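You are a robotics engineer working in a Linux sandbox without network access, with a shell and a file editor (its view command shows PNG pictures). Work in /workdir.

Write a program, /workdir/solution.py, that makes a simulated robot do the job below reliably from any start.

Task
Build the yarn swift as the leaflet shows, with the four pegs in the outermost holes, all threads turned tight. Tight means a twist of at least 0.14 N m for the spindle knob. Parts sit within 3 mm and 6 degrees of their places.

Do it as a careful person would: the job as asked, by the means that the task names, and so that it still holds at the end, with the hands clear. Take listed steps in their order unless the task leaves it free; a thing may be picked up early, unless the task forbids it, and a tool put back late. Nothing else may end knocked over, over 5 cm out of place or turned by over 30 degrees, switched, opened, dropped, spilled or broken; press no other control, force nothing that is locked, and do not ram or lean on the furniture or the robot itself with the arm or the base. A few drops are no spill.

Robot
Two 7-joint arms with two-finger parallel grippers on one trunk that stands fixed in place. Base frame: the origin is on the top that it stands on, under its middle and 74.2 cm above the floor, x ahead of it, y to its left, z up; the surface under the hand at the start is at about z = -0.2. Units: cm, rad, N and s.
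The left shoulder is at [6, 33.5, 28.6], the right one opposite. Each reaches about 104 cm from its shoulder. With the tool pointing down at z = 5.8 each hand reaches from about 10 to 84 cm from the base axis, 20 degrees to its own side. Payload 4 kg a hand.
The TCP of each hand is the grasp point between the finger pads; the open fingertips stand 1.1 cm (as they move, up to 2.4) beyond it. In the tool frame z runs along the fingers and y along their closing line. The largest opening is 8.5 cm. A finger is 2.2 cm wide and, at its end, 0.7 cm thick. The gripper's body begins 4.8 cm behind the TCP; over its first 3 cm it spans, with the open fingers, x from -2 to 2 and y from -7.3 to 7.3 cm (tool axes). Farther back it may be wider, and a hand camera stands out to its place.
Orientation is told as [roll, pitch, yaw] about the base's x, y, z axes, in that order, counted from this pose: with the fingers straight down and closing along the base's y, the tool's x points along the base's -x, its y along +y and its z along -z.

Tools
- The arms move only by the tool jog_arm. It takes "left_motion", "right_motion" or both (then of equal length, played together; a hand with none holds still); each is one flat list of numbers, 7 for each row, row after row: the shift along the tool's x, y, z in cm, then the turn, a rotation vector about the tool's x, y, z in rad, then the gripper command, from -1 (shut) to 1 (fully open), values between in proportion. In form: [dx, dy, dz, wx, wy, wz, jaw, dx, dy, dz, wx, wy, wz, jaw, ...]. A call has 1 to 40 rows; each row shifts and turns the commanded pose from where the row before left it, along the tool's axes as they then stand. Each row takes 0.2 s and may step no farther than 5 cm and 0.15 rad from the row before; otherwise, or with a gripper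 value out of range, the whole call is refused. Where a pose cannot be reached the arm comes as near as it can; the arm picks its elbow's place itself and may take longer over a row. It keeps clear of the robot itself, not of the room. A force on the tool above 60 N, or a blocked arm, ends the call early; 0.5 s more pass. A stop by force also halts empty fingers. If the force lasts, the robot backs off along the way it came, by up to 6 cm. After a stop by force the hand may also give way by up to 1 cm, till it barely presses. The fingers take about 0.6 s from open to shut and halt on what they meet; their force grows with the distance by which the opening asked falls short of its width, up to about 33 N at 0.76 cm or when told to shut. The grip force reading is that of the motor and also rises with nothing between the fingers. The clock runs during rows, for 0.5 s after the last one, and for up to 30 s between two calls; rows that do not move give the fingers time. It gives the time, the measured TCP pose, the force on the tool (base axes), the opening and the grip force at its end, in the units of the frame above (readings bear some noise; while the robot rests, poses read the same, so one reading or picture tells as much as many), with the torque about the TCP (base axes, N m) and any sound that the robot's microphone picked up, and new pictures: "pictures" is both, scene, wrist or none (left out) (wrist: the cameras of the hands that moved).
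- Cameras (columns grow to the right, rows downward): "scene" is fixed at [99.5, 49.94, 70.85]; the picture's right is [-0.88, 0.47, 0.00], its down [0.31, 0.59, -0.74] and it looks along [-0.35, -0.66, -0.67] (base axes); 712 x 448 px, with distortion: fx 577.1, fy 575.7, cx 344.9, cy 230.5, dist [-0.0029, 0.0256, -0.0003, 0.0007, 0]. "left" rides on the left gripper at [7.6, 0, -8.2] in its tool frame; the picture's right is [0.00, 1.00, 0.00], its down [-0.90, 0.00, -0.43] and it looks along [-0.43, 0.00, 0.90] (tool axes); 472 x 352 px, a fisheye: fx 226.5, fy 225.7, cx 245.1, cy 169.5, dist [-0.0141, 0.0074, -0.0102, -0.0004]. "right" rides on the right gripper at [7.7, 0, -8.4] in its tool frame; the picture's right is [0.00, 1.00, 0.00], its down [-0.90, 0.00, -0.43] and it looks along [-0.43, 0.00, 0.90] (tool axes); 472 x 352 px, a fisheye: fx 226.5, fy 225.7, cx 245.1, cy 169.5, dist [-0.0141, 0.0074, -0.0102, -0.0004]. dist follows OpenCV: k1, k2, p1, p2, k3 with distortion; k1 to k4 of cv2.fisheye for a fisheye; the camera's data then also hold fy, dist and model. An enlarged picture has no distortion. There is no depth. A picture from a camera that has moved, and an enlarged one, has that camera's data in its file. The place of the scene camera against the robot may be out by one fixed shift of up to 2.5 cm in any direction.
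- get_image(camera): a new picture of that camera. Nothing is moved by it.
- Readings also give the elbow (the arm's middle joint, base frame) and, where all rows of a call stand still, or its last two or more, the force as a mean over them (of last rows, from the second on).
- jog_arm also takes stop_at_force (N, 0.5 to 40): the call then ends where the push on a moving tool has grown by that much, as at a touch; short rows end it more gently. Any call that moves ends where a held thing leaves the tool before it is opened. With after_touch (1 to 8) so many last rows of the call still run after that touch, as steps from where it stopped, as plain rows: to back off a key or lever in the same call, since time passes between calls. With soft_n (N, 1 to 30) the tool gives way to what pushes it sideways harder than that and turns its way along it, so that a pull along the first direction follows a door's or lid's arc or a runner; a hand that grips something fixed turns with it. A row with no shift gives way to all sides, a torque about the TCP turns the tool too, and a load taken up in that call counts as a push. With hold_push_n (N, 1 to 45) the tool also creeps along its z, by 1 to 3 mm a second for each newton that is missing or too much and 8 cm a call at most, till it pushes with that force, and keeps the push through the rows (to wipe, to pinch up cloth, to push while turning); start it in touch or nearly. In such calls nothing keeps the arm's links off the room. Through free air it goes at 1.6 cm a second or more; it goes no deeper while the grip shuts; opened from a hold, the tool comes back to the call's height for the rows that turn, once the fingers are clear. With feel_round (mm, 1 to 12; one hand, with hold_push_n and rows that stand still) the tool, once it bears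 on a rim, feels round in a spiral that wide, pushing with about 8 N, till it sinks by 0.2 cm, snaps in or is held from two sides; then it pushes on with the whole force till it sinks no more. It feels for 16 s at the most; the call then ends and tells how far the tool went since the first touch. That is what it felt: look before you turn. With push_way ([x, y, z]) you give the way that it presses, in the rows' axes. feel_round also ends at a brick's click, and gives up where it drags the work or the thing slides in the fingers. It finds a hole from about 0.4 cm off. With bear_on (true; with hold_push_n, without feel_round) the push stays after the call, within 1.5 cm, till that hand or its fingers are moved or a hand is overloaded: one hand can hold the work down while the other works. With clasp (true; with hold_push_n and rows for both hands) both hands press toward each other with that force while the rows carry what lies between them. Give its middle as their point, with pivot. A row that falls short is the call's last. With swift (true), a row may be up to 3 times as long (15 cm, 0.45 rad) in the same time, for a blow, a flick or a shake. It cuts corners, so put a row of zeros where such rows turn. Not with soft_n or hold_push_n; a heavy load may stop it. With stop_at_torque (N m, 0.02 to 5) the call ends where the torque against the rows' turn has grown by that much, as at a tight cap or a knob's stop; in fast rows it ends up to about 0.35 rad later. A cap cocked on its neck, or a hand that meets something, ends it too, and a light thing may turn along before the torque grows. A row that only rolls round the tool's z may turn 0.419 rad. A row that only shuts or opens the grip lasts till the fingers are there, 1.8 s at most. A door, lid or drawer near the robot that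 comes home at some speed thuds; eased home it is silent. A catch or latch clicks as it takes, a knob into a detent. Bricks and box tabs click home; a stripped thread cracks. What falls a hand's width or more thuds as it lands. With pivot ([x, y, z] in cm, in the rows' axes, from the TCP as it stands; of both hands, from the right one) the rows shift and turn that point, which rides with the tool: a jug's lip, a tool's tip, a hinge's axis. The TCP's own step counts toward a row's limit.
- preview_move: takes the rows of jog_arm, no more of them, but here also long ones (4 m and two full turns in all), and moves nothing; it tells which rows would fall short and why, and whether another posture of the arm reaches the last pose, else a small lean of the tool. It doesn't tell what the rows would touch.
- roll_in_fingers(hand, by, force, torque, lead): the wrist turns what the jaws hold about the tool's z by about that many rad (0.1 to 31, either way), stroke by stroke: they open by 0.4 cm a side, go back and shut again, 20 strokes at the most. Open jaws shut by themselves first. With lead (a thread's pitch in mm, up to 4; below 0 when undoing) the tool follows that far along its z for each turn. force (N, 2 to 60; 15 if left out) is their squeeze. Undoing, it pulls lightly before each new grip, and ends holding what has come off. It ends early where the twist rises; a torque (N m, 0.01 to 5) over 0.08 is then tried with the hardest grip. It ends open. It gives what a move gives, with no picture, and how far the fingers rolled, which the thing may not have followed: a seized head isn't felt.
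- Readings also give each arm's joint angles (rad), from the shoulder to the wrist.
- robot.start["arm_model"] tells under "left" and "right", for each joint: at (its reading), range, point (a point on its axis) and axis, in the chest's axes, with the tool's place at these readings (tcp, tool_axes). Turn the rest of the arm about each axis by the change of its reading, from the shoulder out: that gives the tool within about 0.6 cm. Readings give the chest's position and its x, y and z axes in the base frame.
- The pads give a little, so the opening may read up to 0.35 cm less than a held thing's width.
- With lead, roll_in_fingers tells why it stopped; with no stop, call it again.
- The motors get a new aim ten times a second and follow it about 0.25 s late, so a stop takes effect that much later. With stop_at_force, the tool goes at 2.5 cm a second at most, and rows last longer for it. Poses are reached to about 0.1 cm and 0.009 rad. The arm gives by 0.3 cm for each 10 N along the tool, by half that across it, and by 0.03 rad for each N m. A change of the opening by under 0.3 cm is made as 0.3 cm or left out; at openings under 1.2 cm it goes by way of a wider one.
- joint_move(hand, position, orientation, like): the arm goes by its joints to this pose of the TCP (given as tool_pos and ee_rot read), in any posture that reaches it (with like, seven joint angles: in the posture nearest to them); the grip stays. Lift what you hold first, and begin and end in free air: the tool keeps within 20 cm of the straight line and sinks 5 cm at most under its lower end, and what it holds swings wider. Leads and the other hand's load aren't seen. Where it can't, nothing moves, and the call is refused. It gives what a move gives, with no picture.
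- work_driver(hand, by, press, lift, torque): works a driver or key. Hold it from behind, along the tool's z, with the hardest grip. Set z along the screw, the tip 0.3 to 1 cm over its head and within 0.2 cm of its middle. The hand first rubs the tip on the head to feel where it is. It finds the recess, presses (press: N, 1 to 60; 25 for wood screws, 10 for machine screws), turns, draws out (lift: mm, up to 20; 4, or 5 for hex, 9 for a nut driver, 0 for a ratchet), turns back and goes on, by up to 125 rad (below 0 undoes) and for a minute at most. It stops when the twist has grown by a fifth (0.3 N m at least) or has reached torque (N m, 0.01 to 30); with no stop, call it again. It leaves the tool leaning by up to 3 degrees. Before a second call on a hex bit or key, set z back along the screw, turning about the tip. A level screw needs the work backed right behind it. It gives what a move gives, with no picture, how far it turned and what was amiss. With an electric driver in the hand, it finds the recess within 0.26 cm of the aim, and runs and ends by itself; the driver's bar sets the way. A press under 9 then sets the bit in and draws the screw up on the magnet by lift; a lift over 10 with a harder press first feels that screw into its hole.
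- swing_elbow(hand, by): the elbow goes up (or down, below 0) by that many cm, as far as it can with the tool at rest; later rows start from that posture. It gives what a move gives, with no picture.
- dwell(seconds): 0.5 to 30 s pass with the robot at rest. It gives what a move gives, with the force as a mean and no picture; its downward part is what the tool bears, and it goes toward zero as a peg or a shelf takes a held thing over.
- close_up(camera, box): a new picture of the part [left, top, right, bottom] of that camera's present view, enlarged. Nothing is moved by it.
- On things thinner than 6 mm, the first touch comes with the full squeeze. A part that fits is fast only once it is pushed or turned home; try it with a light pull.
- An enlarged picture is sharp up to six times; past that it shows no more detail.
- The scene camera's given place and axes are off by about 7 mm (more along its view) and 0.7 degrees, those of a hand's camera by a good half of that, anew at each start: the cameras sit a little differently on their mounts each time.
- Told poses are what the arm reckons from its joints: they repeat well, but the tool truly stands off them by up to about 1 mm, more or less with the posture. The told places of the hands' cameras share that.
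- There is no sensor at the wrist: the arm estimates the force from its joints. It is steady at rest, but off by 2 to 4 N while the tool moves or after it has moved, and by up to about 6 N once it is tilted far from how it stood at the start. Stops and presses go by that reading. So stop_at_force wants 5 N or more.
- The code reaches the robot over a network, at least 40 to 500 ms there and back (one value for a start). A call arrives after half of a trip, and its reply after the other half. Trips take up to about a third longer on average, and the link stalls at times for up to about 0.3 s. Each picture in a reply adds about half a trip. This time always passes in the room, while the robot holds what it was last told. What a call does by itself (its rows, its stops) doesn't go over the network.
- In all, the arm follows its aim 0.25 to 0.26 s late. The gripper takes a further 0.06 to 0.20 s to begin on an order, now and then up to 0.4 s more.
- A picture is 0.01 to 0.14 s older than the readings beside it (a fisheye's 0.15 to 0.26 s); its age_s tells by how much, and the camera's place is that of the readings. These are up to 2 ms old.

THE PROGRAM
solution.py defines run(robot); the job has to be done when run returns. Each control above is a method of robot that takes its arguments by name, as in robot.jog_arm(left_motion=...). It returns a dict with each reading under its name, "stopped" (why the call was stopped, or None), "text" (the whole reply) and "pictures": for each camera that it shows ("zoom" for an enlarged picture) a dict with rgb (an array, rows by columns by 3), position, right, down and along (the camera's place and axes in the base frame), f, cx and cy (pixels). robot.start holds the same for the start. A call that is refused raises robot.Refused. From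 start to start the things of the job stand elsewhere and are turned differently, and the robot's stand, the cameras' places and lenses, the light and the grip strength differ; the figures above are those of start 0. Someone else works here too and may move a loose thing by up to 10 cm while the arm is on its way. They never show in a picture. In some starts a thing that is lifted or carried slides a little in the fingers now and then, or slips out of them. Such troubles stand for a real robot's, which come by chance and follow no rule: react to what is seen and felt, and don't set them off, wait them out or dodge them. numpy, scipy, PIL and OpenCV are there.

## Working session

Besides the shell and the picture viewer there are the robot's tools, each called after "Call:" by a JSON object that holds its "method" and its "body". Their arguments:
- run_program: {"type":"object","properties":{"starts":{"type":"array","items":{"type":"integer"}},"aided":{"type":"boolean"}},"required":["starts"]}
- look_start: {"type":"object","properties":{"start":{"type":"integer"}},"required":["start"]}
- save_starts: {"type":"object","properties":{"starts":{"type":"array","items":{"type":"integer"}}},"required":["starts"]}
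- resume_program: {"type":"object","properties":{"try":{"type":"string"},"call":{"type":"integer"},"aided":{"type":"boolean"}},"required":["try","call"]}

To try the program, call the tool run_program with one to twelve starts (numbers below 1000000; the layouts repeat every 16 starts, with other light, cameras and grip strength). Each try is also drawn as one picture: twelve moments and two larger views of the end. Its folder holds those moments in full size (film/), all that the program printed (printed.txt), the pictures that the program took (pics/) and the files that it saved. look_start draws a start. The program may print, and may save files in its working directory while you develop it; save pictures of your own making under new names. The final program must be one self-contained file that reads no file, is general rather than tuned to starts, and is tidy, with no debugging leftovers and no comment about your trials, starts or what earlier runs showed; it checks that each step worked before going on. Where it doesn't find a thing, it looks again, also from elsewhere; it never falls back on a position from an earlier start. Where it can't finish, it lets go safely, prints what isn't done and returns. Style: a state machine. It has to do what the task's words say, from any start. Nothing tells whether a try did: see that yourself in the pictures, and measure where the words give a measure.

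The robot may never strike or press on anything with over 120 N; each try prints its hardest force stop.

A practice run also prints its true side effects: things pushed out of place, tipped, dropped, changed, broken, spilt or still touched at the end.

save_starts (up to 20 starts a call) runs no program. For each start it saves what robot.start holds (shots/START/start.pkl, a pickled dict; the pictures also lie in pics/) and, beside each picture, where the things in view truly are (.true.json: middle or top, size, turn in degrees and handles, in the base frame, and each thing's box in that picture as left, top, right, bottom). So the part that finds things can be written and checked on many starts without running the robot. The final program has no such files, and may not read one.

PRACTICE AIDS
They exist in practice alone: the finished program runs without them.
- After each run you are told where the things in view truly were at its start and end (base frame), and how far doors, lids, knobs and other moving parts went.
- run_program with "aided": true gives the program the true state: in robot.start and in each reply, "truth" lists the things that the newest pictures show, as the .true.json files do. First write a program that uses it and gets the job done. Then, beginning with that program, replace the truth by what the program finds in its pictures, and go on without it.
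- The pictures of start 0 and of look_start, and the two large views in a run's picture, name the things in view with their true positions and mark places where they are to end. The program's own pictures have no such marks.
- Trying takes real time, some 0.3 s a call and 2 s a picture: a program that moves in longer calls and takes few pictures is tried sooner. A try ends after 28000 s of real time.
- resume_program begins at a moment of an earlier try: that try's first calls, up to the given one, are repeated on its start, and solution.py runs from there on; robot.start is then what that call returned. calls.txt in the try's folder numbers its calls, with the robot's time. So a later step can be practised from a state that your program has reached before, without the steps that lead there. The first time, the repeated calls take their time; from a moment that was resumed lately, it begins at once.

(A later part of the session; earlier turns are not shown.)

Call:
{"method": "run_program", "body": {"starts": [560,561,562,563,564,565,566,567,568,569,570,571]}}

```text
start 560: the program ran to its end; ended at 1166 s after 533 calls; force stops 0; side effects: none; picture: runs/066_start560/film.png
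truly, at the start (base frame, cm): cross foot middle [76.2, -40.5, 1.6], turned 97.0 degrees; spacer bush middle [70.6, -10.2, 2.1], turned -25.0 degrees; dark swift arm middle [51.5, -20.7, 1.7], turned 90.0 degrees; pale swift arm middle [44.9, -25.6, 1.7], turned 94.0 degrees; nylon collar middle [68.0, -24.9, 1.2], turned -100.0 degrees; yarn peg middle [65.9, 24.7, 6.6], turned 93.0 degrees; yarn peg middle [59.1, 24.3, 6.6], turned 93.0 degrees; yarn peg middle [52.2, 23.9, 6.6], turned 93.0 degrees; yarn peg middle [45.4, 23.5, 6.6], turned 93.0 degrees; spindle knob middle [60.9, -38.3, 1.8], turned -6.0 degrees; yarn swift leaflet middle [24.7, -30.4, 12.9], turned 85.0 degrees; yarn swift project board middle [57.8, -12.2, 1.2], turned 93.0 degrees; swift base middle [56.9, 2.5, 5.2], turned 93.0 degrees; duster middle [36.9, 42.6, 1.3], its own corners [[42.8, 40.9, 1.0], [41.7, 49.1, -0.2], [29.2, 35.6, -0.2], [34.9, 28.7, 0.0]], 32% lying open
truly, at the end (base frame, cm): cross foot middle [57.1, 2.6, 1.7], turned -179.0 degrees; spacer bush middle [57.2, 2.6, 4.1], turned -42.0 degrees; dark swift arm middle [57.2, 2.6, 6.4], turned -45.0 degrees; pale swift arm middle [57.1, 2.7, 6.4], turned 45.0 degrees; nylon collar middle [57.1, 2.6, 7.9], turned -75.0 degrees; yarn peg middle [44.7, 15.1, 11.3], turned 30.0 degrees; yarn peg middle [69.6, 15.0, 11.3], turned 120.0 degrees; yarn peg middle [44.7, -9.7, 11.3], turned 15.0 degrees; yarn peg middle [69.5, -9.8, 11.3], turned 30.0 degrees; spindle knob middle [57.1, 2.6, 9.6], turned -15.0 degrees; duster middle [36.9, 42.6, 1.3], its own corners [[42.8, 40.9, 1.0], [41.7, 49.1, -0.2], [29.2, 35.6, -0.2], [34.9, 28.7, 0.0]], 32% lying open; purple band t-shirt middle [42.9, -72.7, 4.1], its own corners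 (two of the hem, then the upper outer ends) [[55.9, -71.9, 0.2], [42.2, -75.2, -0.1], [52.4, -59.8, -0.1], [51.1, -78.6, -0.1]], the middle of its top edge [29.9, -70.6, 0.3], 13% lying open; yarn swift leaflet middle [24.7, -30.4, 12.9], turned 85.0 degrees
The swift is built.

start 561: the program ran to its end; ended at 1178 s after 512 calls; force stops 0; side effects: none; picture: runs/066_start561/film.png
truly, at the start (base frame, cm): cross foot middle [69.9, -28.3, 1.2], turned 78.0 degrees; spacer bush middle [56.2, -13.5, 1.5], turned -63.0 degrees; dark swift arm middle [50.8, -20.2, 1.2], turned 86.0 degrees; pale swift arm middle [43.8, -19.7, 1.2], turned 86.0 degrees; nylon collar middle [56.9, -6.2, 0.7], turned -49.0 degrees; yarn peg middle [68.7, 32.6, 5.9], turned 86.0 degrees; yarn peg middle [62.1, 33.0, 5.9], turned 86.0 degrees; yarn peg middle [55.5, 33.5, 5.9], turned 86.0 degrees; yarn peg middle [49.0, 34.0, 5.9], turned 86.0 degrees; spindle knob middle [72.1, -10.9, 1.0], turned 67.0 degrees; yarn swift leaflet middle [23.3, -4.4, 12.8], turned 90.0 degrees; swift base middle [57.4, 12.4, 4.5], turned 86.0 degrees; yarn swift project board middle [56.4, -1.7, 0.7], turned 86.0 degrees
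truly, at the end (base frame, cm): cross foot middle [57.5, 12.4, 1.2], turned -3.0 degrees; dark swift arm middle [57.5, 12.4, 5.7], turned 131.0 degrees; pale swift arm middle [57.5, 12.4, 5.7], turned 41.0 degrees; nylon collar middle [57.5, 12.4, 7.1], turned -34.0 degrees; yarn peg middle [70.2, 23.6, 10.4], turned 86.0 degrees; yarn peg middle [46.2, 25.2, 10.4], turned 76.0 degrees; yarn peg middle [68.6, -0.4, 10.4], turned 11.0 degrees; yarn peg middle [44.7, 1.2, 10.4], turned 72.0 degrees; spindle knob middle [57.5, 12.4, 8.8], turned 64.0 degrees; duster middle [42.7, 55.3, 0.8], its own corners [[48.3, 52.9, 0.5], [48.3, 61.1, -0.7], [34.2, 49.4, -0.7], [38.9, 41.8, -0.5]], 32% lying open; purple band t-shirt middle [33.7, -59.8, 3.6], its own corners (two of the hem, then the upper outer ends) [[46.7, -60.7, -0.3], [32.8, -62.2, -0.6], [44.8, -48.3, -0.6], [41.1, -66.7, -0.6]], the middle of its top edge [21.1, -56.0, -0.2], 13% lying open
cross foot: stopped in row 4 (right hand): the held thing left the tool; the commanded pose is now the measured one
The swift is built.

start 562: the program ran to its end; ended at 1239 s after 557 calls; force stops 0; side effects: none; picture: runs/066_start562/film.png
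truly, at the start (base frame, cm): cross foot middle [67.6, -18.8, 1.1], turned 92.0 degrees; spacer bush middle [53.0, -23.0, 1.4], turned 92.0 degrees; dark swift arm middle [53.4, 5.9, 1.1], turned 85.0 degrees; pale swift arm middle [46.0, -12.6, 1.1], turned 85.0 degrees; nylon collar middle [64.6, 7.2, 0.6], turned 50.0 degrees; yarn peg middle [71.4, 39.5, 5.8], turned 85.0 degrees; yarn peg middle [64.8, 40.0, 5.8], turned 85.0 degrees; yarn peg middle [58.3, 40.5, 5.8], turned 85.0 degrees; yarn peg middle [51.7, 41.1, 5.8], turned 85.0 degrees; spindle knob middle [59.2, -13.2, 1.2], turned -66.0 degrees; yarn swift leaflet middle [22.7, -3.9, 12.0], turned 77.0 degrees; yarn swift project board middle [58.8, 5.3, 0.6], turned 85.0 degrees; swift base middle [59.9, 19.4, 4.4], turned 85.0 degrees; duster middle [45.6, 62.4, 0.7], its own corners [[51.2, 59.9, 0.4], [51.3, 68.1, -0.8], [37.1, 56.5, -0.8], [41.7, 48.9, -0.6]], 32% lying open
truly, at the end (base frame, cm): cross foot middle [59.9, 19.3, 1.1], turned -5.0 degrees; dark swift arm middle [59.9, 19.3, 5.6], turned 131.0 degrees; pale swift arm middle [59.9, 19.3, 5.6], turned -140.0 degrees; nylon collar middle [59.8, 19.3, 7.0], turned 52.0 degrees; yarn peg middle [72.8, 30.3, 10.3], turned 70.0 degrees; yarn peg middle [48.8, 32.2, 10.3], turned 100.0 degrees; yarn peg middle [71.0, 6.4, 10.3], turned 26.0 degrees; yarn peg middle [46.9, 8.3, 10.3], turned 56.0 degrees; spindle knob middle [59.8, 19.3, 8.7], turned 153.0 degrees; purple band t-shirt middle [35.5, -52.6, 3.5], its own corners (two of the hem, then the upper outer ends) [[48.6, -53.7, -0.4], [34.6, -55.0, -0.7], [46.8, -41.2, -0.7], [42.9, -59.6, -0.7]], the middle of its top edge [23.0, -48.7, -0.3], 13% lying open; duster middle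 [45.6, 62.4, 0.7], its own corners [[51.2, 59.9, 0.4], [51.3, 68.1, -0.8], [37.1, 56.5, -0.8], [41.7, 48.9, -0.6]], 32% lying open
The swift is built.

start 563: the program ran to its end; ended at 1070 s after 544 calls; force stops 0; side effects: none; picture: runs/066_start563/film.png
truly, at the start (base frame, cm): cross foot middle [68.8, -16.7, 0.9], turned 87.0 degrees; spacer bush middle [60.3, -7.8, 1.3], turned 76.0 degrees; dark swift arm middle [54.5, -10.9, 0.9], turned 87.0 degrees; pale swift arm middle [47.5, -10.6, 0.9], turned 87.0 degrees; nylon collar middle [60.2, -1.5, 0.5], turned 123.0 degrees; yarn peg middle [71.2, 42.1, 5.6], turned 87.0 degrees; yarn peg middle [64.6, 42.4, 5.6], turned 87.0 degrees; yarn peg middle [58.0, 42.7, 5.6], turned 87.0 degrees; yarn peg middle [51.5, 43.1, 5.6], turned 87.0 degrees; spindle knob middle [61.1, -23.2, 1.0], turned -4.0 degrees; yarn swift leaflet middle [25.7, -4.8, 13.1], turned 80.0 degrees; swift base middle [60.3, 21.8, 4.3], turned 87.0 degrees; yarn swift project board middle [59.7, 7.7, 0.5], turned 87.0 degrees
truly, at the end (base frame, cm): cross foot middle [60.3, 21.7, 0.9], turned -3.0 degrees; dark swift arm middle [60.3, 21.8, 5.4], turned 132.0 degrees; pale swift arm middle [60.3, 21.7, 5.4], turned -138.0 degrees; nylon collar middle [60.3, 21.8, 6.8], turned 130.0 degrees; yarn peg middle [48.9, 34.3, 10.1], turned 57.0 degrees; yarn peg middle [72.8, 33.1, 10.1], turned 58.0 degrees; yarn peg middle [71.6, 9.3, 10.1], turned 28.0 degrees; yarn peg middle [47.7, 10.4, 10.1], turned 57.0 degrees; spindle knob middle [60.3, 21.7, 8.5], turned 72.0 degrees; purple band t-shirt middle [38.3, -50.9, 3.4], its own corners (two of the hem, then the upper outer ends) [[51.4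, -51.6, -0.5], [37.4, -53.3, -0.8], [49.2, -39.1, -0.8], [45.9, -57.7, -0.8]], the middle of its top edge [25.7, -47.4, -0.4], 13% lying open; duster middle [44.7, 64.4, 0.6], its own corners [[50.4, 62.1, 0.3], [50.2, 70.3, -0.9], [36.3, 58.2, -0.9], [41.3, 50.8, -0.7]], 32% lying open
bush: stopped in row 5 (left hand): the held thing left the tool; the commanded pose is now the measured one
knob: stopped in row 6 (right hand): the held thing left the tool; the commanded pose is now the measured one
The swift is built.

start 564: the program ran to its end; ended at 1215 s after 553 calls; force stops 0; side effects: none; picture: runs/066_start564/film.png
truly, at the start (base frame, cm): cross foot middle [68.9, -16.8, 1.6], turned 95.0 degrees; spacer bush middle [61.1, 1.6, 2.0], turned 68.0 degrees; dark swift arm middle [53.7, -12.8, 1.6], turned 95.0 degrees; pale swift arm middle [46.6, -13.4, 1.6], turned 95.0 degrees; nylon collar middle [69.7, 2.6, 1.1], turned 1.0 degrees; yarn peg middle [63.3, 42.9, 6.4], turned 95.0 degrees; yarn peg middle [56.7, 42.4, 6.4], turned 95.0 degrees; yarn peg middle [50.0, 41.8, 6.4], turned 95.0 degrees; yarn peg middle [43.3, 41.2, 6.4], turned 95.0 degrees; spindle knob middle [61.6, -24.9, 1.7], turned 113.0 degrees; swift base middle [55.2, 20.9, 5.0], turned 95.0 degrees; yarn swift leaflet middle [18.9, -5.5, 12.0], turned 94.0 degrees; yarn swift project board middle [56.4, 6.6, 1.1], turned 95.0 degrees; duster middle [34.0, 60.9, 1.2], its own corners [[40.0, 59.3, 0.9], [38.7, 67.4, -0.3], [26.6, 53.6, -0.3], [32.4, 46.9, -0.1]], 32% lying open
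truly, at the end (base frame, cm): cross foot middle [55.4, 20.7, 1.6], turned 5.0 degrees; spacer bush middle [55.4, 20.7, 3.9], turned -3.0 degrees; dark swift arm middle [55.4, 20.7, 6.2], turned 139.0 degrees; pale swift arm middle [55.4, 20.7, 6.2], turned -131.0 degrees; nylon collar middle [55.4, 20.7, 7.6], turned 28.0 degrees; yarn peg middle [42.4, 32.1, 11.0], turned 64.0 degrees; yarn peg middle [66.8, 33.7, 10.9], turned 124.0 degrees; yarn peg middle [44.1, 7.8, 10.9], turned 139.0 degrees; yarn peg middle [68.4, 9.4, 11.0], turned 109.0 degrees; spindle knob middle [55.4, 20.7, 9.3], turned 29.0 degrees; purple band t-shirt middle [43.0, -54.2, 4.0], its own corners (two of the hem, then the upper outer ends) [[56.0, -53.2, 0.1], [42.4, -56.8, -0.2], [52.2, -41.2, -0.2], [51.4, -60.0, -0.2]], the middle of its top edge [30.0, -52.5, 0.2], 13% lying open; duster middle [34.0, 60.9, 1.2], its own corners [[40.0, 59.3, 0.9], [38.7, 67.4, -0.3], [26.6, 53.6, -0.3], [32.4, 46.9, -0.1]], 32% lying open
collar: stopped in row 8 (left hand): the held thing left the tool; the commanded pose is now the measured one
The swift is built.

start 565: the program ran to its end; ended at 1017 s after 513 calls; force stops 0; side effects: none; picture: runs/066_start565/film.png
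truly, at the start (base frame, cm): cross foot middle [69.6, -15.5, 1.4], turned 90.0 degrees; spacer bush middle [70.4, 7.1, 1.8], turned -141.0 degrees; dark swift arm middle [54.5, -10.1, 1.4], turned 90.0 degrees; pale swift arm middle [47.2, -10.1, 1.4], turned 90.0 degrees; nylon collar middle [64.2, 1.9, 0.9], turned -111.0 degrees; yarn peg middle [69.2, 45.6, 6.3], turned 90.0 degrees; yarn peg middle [62.4, 45.6, 6.3], turned 90.0 degrees; yarn peg middle [55.6, 45.6, 6.3], turned 90.0 degrees; yarn peg middle [48.7, 45.6, 6.3], turned 90.0 degrees; spindle knob middle [74.4, -1.9, 1.5], turned 146.0 degrees; swift base middle [58.9, 24.0, 4.9], turned 90.0 degrees; yarn swift leaflet middle [23.0, -2.9, 12.8], turned 79.0 degrees; duster middle [41.4, 65.3, 0.9], its own corners [[47.2, 63.3, 0.7], [46.6, 71.4, -0.5], [33.3, 58.8, -0.5], [38.5, 51.6, -0.3]], 32% lying open; yarn swift project board middle [58.9, 9.3, 0.9], turned 90.0 degrees
truly, at the end (base frame, cm): cross foot middle [59.0, 23.7, 1.4], turned -1.0 degrees; dark swift arm middle [59.0, 23.7, 6.1], turned 134.0 degrees; pale swift arm middle [59.0, 23.7, 6.0], turned -136.0 degrees; nylon collar middle [58.9, 23.7, 7.5], turned -96.0 degrees; yarn peg middle [46.8, 36.4, 10.9], turned 43.0 degrees; yarn peg middle [71.6, 35.8, 10.9], turned 103.0 degrees; yarn peg middle [46.2, 11.7, 10.9], turned 58.0 degrees; yarn peg middle [71.0, 11.0, 10.9], turned 14.0 degrees; spindle knob middle [59.0, 23.7, 9.3], turned 144.0 degrees; purple band t-shirt middle [40.2, -50.1, 3.8], its own corners (two of the hem, then the upper outer ends) [[53.3, -50.2, -0.1], [39.5, -52.6, -0.4], [50.6, -37.9, -0.5], [48.2, -56.6, -0.5]], the middle of its top edge [27.4, -47.2, -0.1], 13% lying open; duster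 middle [41.4, 65.3, 0.9], its own corners [[47.2, 63.3, 0.7], [46.6, 71.4, -0.5], [33.3, 58.8, -0.5], [38.5, 51.6, -0.3]], 32% lying open
The swift is built.

start 566: the program ran to its end; ended at 1022 s after 478 calls; force stops 0; side effects: none; picture: runs/066_start566/film.png
truly, at the start (base frame, cm): cross foot middle [68.2, -25.3, 1.1], turned 88.0 degrees; spacer bush middle [64.0, -6.0, 1.5], turned -136.0 degrees; dark swift arm middle [53.4, -19.5, 1.1], turned 88.0 degrees; pale swift arm middle [45.0, -23.5, 1.1], turned -92.0 degrees; nylon collar middle [59.3, -22.8, 0.6], turned 177.0 degrees; yarn peg middle [69.7, 35.1, 6.0], turned 88.0 degrees; yarn peg middle [63.0, 35.3, 6.0], turned 88.0 degrees; yarn peg middle [56.2, 35.5, 6.0], turned 88.0 degrees; yarn peg middle [49.5, 35.8, 6.0], turned 88.0 degrees; spindle knob middle [73.4, -19.0, 1.2], turned 123.0 degrees; yarn swift leaflet middle [24.3, -4.3, 11.5], turned 94.0 degrees; swift base middle [58.9, 14.0, 4.6], turned 88.0 degrees; yarn swift project board middle [58.4, -0.4, 0.6], turned 88.0 degrees
truly, at the end (base frame, cm): cross foot middle [58.9, 14.1, 1.1], turned -1.0 degrees; dark swift arm middle [58.9, 14.1, 5.8], turned 133.0 degrees; pale swift arm middle [58.9, 14.1, 5.7], turned -137.0 degrees; nylon collar middle [58.9, 14.0, 7.2], turned -153.0 degrees; yarn peg middle [71.5, 25.9, 10.6], turned 88.0 degrees; yarn peg middle [47.0, 26.7, 10.6], turned 88.0 degrees; yarn peg middle [70.8, 1.5, 10.6], turned 13.0 degrees; yarn peg middle [46.3, 2.2, 10.6], turned 73.0 degrees; spindle knob middle [58.9, 14.1, 8.9], turned 172.0 degrees; purple band t-shirt middle [37.9, -59.3, 3.6], its own corners (two of the hem, then the upper outer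 ends) [[50.9, -59.8, -0.4], [37.0, -61.7, -0.6], [48.6, -47.4, -0.7], [45.6, -66.0, -0.7]], the middle of its top edge [25.2, -56.0, -0.3], 13% lying open; duster middle [42.7, 56.1, 0.7], its own corners [[48.4, 53.8, 0.4], [48.0, 62.0, -0.7], [34.4, 49.8, -0.7], [39.4, 42.4, -0.6]], 32% lying open
The swift is built.

start 567: the program ran to its end; ended at 1123 s after 546 calls; force stops 0; side effects: none; picture: runs/066_start567/film.png
truly, at the start (base frame, cm): cross foot middle [75.1, -31.2, 1.4], turned -94.0 degrees; spacer bush middle [63.3, -13.3, 2.0], turned 15.0 degrees; dark swift arm middle [54.2, -26.5, 1.6], turned 95.0 degrees; pale swift arm middle [48.4, -32.0, 1.6], turned 91.0 degrees; nylon collar middle [65.9, -29.4, 1.1], turned 144.0 degrees; yarn peg middle [63.7, 27.9, 6.2], turned 95.0 degrees; yarn peg middle [57.2, 27.3, 6.2], turned 95.0 degrees; yarn peg middle [50.7, 26.8, 6.2], turned 95.0 degrees; yarn peg middle [44.2, 26.2, 6.2], turned 95.0 degrees; spindle knob middle [62.3, -8.2, 1.7], turned 2.0 degrees; yarn swift leaflet middle [26.5, -22.2, 13.4], turned 93.0 degrees; swift base middle [55.7, 6.4, 4.9], turned 95.0 degrees; yarn swift project board middle [56.8, -7.5, 1.1], turned 95.0 degrees
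truly, at the end (base frame, cm): cross foot middle [55.9, 6.5, 1.6], turned -178.0 degrees; spacer bush middle [55.9, 6.5, 3.8], turned -47.0 degrees; dark swift arm middle [55.8, 6.5, 6.1], turned -43.0 degrees; pale swift arm middle [55.8, 6.5, 6.0], turned 47.0 degrees; nylon collar middle [55.8, 6.5, 7.4], turned 173.0 degrees; yarn peg middle [43.6, 18.1, 10.7], turned 62.0 degrees; yarn peg middle [67.3, 18.7, 10.7], turned 121.0 degrees; yarn peg middle [44.4, -5.7, 10.7], turned 1.0 degrees; yarn peg middle [68.1, -4.9, 10.7], turned 17.0 degrees; spindle knob middle [55.9, 6.5, 9.1], turned -102.0 degrees; duster middle [34.6, 46.7, 1.2], its own corners [[40.5, 45.2, 0.9], [39.2, 53.2, -0.2], [27.1, 39.5, -0.2], [32.9, 32.8, 0.0]], 32% lying open; purple band t-shirt middle [43.4, -68.4, 4.1], its own corners (two of the hem, then the upper outer ends) [[56.4, -67.4, 0.2], [42.8, -70.9, -0.1], [52.6, -55.3, -0.2], [51.8, -74.1, -0.2]], the middle of its top edge [30.4, -66.6, 0.2], 13% lying open; yarn swift leaflet middle [26.5, -22.2, 13.4], turned 93.0 degrees
The swift is built.

start 568: the program ran to its end; ended at 1202 s after 561 calls; force stops 0; side effects: none; picture: runs/066_start568/film.png
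truly, at the start (base frame, cm): cross foot middle [76.6, -3.9, 0.6], turned -89.0 degrees; spacer bush middle [64.7, -0.4, 1.4], turned -126.0 degrees; dark swift arm middle [54.3, -22.2, 1.0], turned 91.0 degrees; pale swift arm middle [47.0, -10.8, 1.0], turned -94.0 degrees; nylon collar middle [62.7, -31.5, 0.5], turned 172.0 degrees; yarn peg middle [69.9, 36.3, 5.7], turned 90.0 degrees; yarn peg middle [63.3, 36.3, 5.7], turned 90.0 degrees; yarn peg middle [56.8, 36.3, 5.7], turned 90.0 degrees; yarn peg middle [50.3, 36.4, 5.7], turned 90.0 degrees; spindle knob middle [68.1, -11.0, 1.1], turned 73.0 degrees; yarn swift leaflet middle [27.4, -16.8, 12.7], turned 99.0 degrees; yarn swift project board middle [60.1, 1.7, 0.5], turned 90.0 degrees; swift base middle [60.1, 15.7, 4.4], turned 90.0 degrees; duster middle [42.5, 57.6, 0.6], its own corners [[48.2, 55.6, 0.4], [47.6, 63.8, -0.8], [34.4, 51.1, -0.8], [39.6, 43.9, -0.6]], 32% lying open
truly, at the end (base frame, cm): cross foot middle [60.2, 15.5, 1.0], turned 178.0 degrees; dark swift arm middle [60.2, 15.5, 5.5], turned 134.0 degrees; pale swift arm middle [60.2, 15.5, 5.5], turned 44.0 degrees; nylon collar middle [60.2, 15.5, 6.9], turned -147.0 degrees; yarn peg middle [48.6, 27.6, 10.1], turned 118.0 degrees; yarn peg middle [72.3, 27.1, 10.1], turned 59.0 degrees; yarn peg middle [48.1, 3.9, 10.1], turned -16.0 degrees; yarn peg middle [71.8, 3.4, 10.1], turned 104.0 degrees; spindle knob middle [60.2, 15.5, 8.5], turned 130.0 degrees; purple band t-shirt middle [41.5, -57.8, 3.5], its own corners (two of the hem, then the upper outer ends) [[54.6, -57.9, -0.4], [40.7, -60.3, -0.7], [51.8, -45.6, -0.8], [49.4, -64.2, -0.8]], the middle of its top edge [28.7, -54.9, -0.4], 13% lying open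; duster middle [42.5, 57.6, 0.6], its own corners [[48.2, 55.6, 0.4], [47.6, 63.8, -0.8], [34.4, 51.1, -0.8], [39.6, 43.9, -0.6]], 32% lying open
The swift is built.

start 569: the program ran to its end; ended at 1042 s after 527 calls; force stops 0; side effects: none; picture: runs/066_start569/film.png
truly, at the start (base frame, cm): cross foot middle [80.2, -20.7, 1.8], turned -56.0 degrees; spacer bush middle [65.9, -17.2, 2.2], turned 13.0 degrees; dark swift arm middle [60.0, -23.3, 1.8], turned 135.0 degrees; pale swift arm middle [54.9, -28.5, 1.8], turned 135.0 degrees; nylon collar middle [55.9, 1.1, 1.3], turned -45.0 degrees; yarn peg middle [30.7, 26.6, 6.7], turned 135.0 degrees; yarn peg middle [25.9, 21.7, 6.7], turned 135.0 degrees; yarn peg middle [21.1, 16.8, 6.7], turned 135.0 degrees; yarn peg middle [16.2, 12.0, 6.7], turned 135.0 degrees; spindle knob middle [52.0, -7.6, 1.9], turned 18.0 degrees; yarn swift leaflet middle [36.3, -39.8, 12.5], turned 130.0 degrees; swift base middle [38.9, 4.0, 5.3], turned 135.0 degrees; yarn swift project board middle [49.3, -6.4, 1.3], turned 135.0 degrees
truly, at the end (base frame, cm): cross foot middle [38.9, 3.8, 1.8], turned -134.0 degrees; spacer bush middle [39.0, 3.8, 4.1], turned 57.0 degrees; dark swift arm middle [38.9, 3.8, 6.5], turned 180.0 degrees; pale swift arm middle [38.9, 3.8, 6.5], turned -90.0 degrees; nylon collar middle [38.9, 3.8, 7.9], turned -30.0 degrees; yarn peg middle [21.4, 3.8, 11.4], turned 120.0 degrees; yarn peg middle [39.0, 21.4, 11.4], turned 105.0 degrees; yarn peg middle [38.9, -13.8, 11.3], turned 105.0 degrees; yarn peg middle [56.5, 3.8, 11.4], turned 45.0 degrees; spindle knob middle [38.9, 3.8, 9.7], turned -102.0 degrees; yarn swift leaflet middle [36.3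, -39.8, 12.5], turned 130.0 degrees
The swift is built.

start 570: the program ran to its end; ended at 1364 s after 534 calls; force stops 0; side effects: none; picture: runs/066_start570/film.png
truly, at the start (base frame, cm): cross foot middle [67.4, -26.7, 1.2], turned 87.0 degrees; spacer bush middle [70.0, -3.7, 1.6], turned -48.0 degrees; dark swift arm middle [51.7, -17.7, 1.2], turned 89.0 degrees; pale swift arm middle [46.2, -20.3, 1.2], turned 87.0 degrees; nylon collar middle [61.5, -21.0, 0.7], turned -95.0 degrees; yarn peg middle [70.1, 32.0, 5.9], turned 87.0 degrees; yarn peg middle [63.6, 32.3, 5.9], turned 87.0 degrees; yarn peg middle [57.1, 32.7, 5.9], turned 87.0 degrees; yarn peg middle [50.5, 33.0, 5.9], turned 87.0 degrees; spindle knob middle [61.1, -30.0, 1.3], turned -79.0 degrees; yarn swift leaflet middle [27.9, -21.3, 11.6], turned 92.0 degrees; yarn swift project board middle [58.4, -2.3, 0.7], turned 87.0 degrees; swift base middle [59.2, 11.8, 4.5], turned 87.0 degrees
truly, at the end (base frame, cm): cross foot middle [59.5, 11.6, 1.2], turned 177.0 degrees; dark swift arm middle [59.5, 11.5, 5.7], turned -48.0 degrees; pale swift arm middle [59.5, 11.5, 5.6], turned 42.0 degrees; nylon collar middle [59.5, 11.5, 7.1], turned -71.0 degrees; yarn peg middle [48.2, 24.1, 10.3], turned 42.0 degrees; yarn peg middle [72.0, 22.8, 10.3], turned 57.0 degrees; yarn peg middle [46.9, 0.3, 10.3], turned 27.0 degrees; yarn peg middle [70.7, -1.0, 10.3], turned 102.0 degrees; spindle knob middle [59.5, 11.6, 8.7], turned 37.0 degrees; purple band t-shirt middle [36.7, -60.7, 3.7], its own corners (two of the hem, then the upper outer ends) [[49.7, -61.4, -0.3], [35.8, -63.1, -0.5], [47.6, -49.0, -0.6], [44.2, -67.5, -0.6]], the middle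 of its top edge [24.0, -57.1, -0.2], 13% lying open; duster middle [43.9, 54.6, 0.8], its own corners [[49.5, 52.2, 0.5], [49.4, 60.4, -0.6], [35.5, 48.4, -0.6], [40.3, 41.0, -0.5]], 32% lying open; yarn swift leaflet middle [27.9, -21.3, 11.6], turned 92.0 degrees
The swift is built.

start 571: the program ran to its end; ended at 1155 s after 544 calls; force stops 0; side effects: wj amp knob tipped; wj amp knob on the floor; picture: runs/066_start571/film.png
truly, at the start (base frame, cm): cross foot middle [69.0, -27.5, 1.1], turned 95.0 degrees; spacer bush middle [63.3, -25.4, 1.5], turned 112.0 degrees; dark swift arm middle [50.7, -5.9, 1.1], turned -84.0 degrees; pale swift arm middle [46.4, -24.3, 1.1], turned 95.0 degrees; nylon collar middle [72.8, -15.0, 0.7], turned 158.0 degrees; yarn peg middle [62.8, 32.7, 6.0], turned 95.0 degrees; yarn peg middle [56.1, 32.1, 6.0], turned 95.0 degrees; yarn peg middle [49.4, 31.4, 6.0], turned 95.0 degrees; yarn peg middle [42.7, 30.8, 6.0], turned 95.0 degrees; spindle knob middle [61.3, -15.5, 1.2], turned 126.0 degrees; yarn swift leaflet middle [25.9, -23.8, 12.3], turned 103.0 degrees; swift base middle [54.8, 10.4, 4.6], turned 95.0 degrees; yarn swift project board middle [56.1, -4.0, 0.7], turned 95.0 degrees; duster middle [33.3, 50.0, 0.7], its own corners [[39.3, 48.5, 0.4], [37.9, 56.6, -0.7], [25.9, 42.7, -0.7], [31.8, 36.1, -0.5]], 32% lying open
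truly, at the end (base frame, cm): cross foot middle [55.0, 10.4, 1.1], turned 5.0 degrees; spacer bush middle [55.0, 10.4, 3.5], turned 142.0 degrees; dark swift arm middle [55.0, 10.5, 5.8], turned -41.0 degrees; pale swift arm middle [55.0, 10.5, 5.8], turned 49.0 degrees; nylon collar middle [55.0, 10.5, 7.2], turned 172.0 degrees; yarn peg middle [41.8, 21.8, 10.6], turned 64.0 degrees; yarn peg middle [66.3, 23.6, 10.6], turned 49.0 degrees; yarn peg middle [43.7, -2.7, 10.6], turned -26.0 degrees; yarn peg middle [68.2, -0.9, 10.6], turned 19.0 degrees; spindle knob middle [54.9, 10.5, 8.9], turned 106.0 degrees; purple band t-shirt middle [43.3, -65.0, 3.6], its own corners (two of the hem, then the upper outer ends) [[56.3, -63.8, -0.3], [42.8, -67.5, -0.6], [52.4, -51.8, -0.7], [51.8, -70.6, -0.7]], the middle of its top edge [30.3, -63.3, -0.3], 13% lying open; duster middle [33.3, 50.0, 0.7], its own corners [[39.3, 48.5, 0.4], [37.9, 56.6, -0.7], [25.9, 42.7, -0.7], [31.8, 36.1, -0.5]], 32% lying open; yarn swift leaflet middle [25.9, -23.8, 12.3], turned 103.0 degrees
The swift is built.
```

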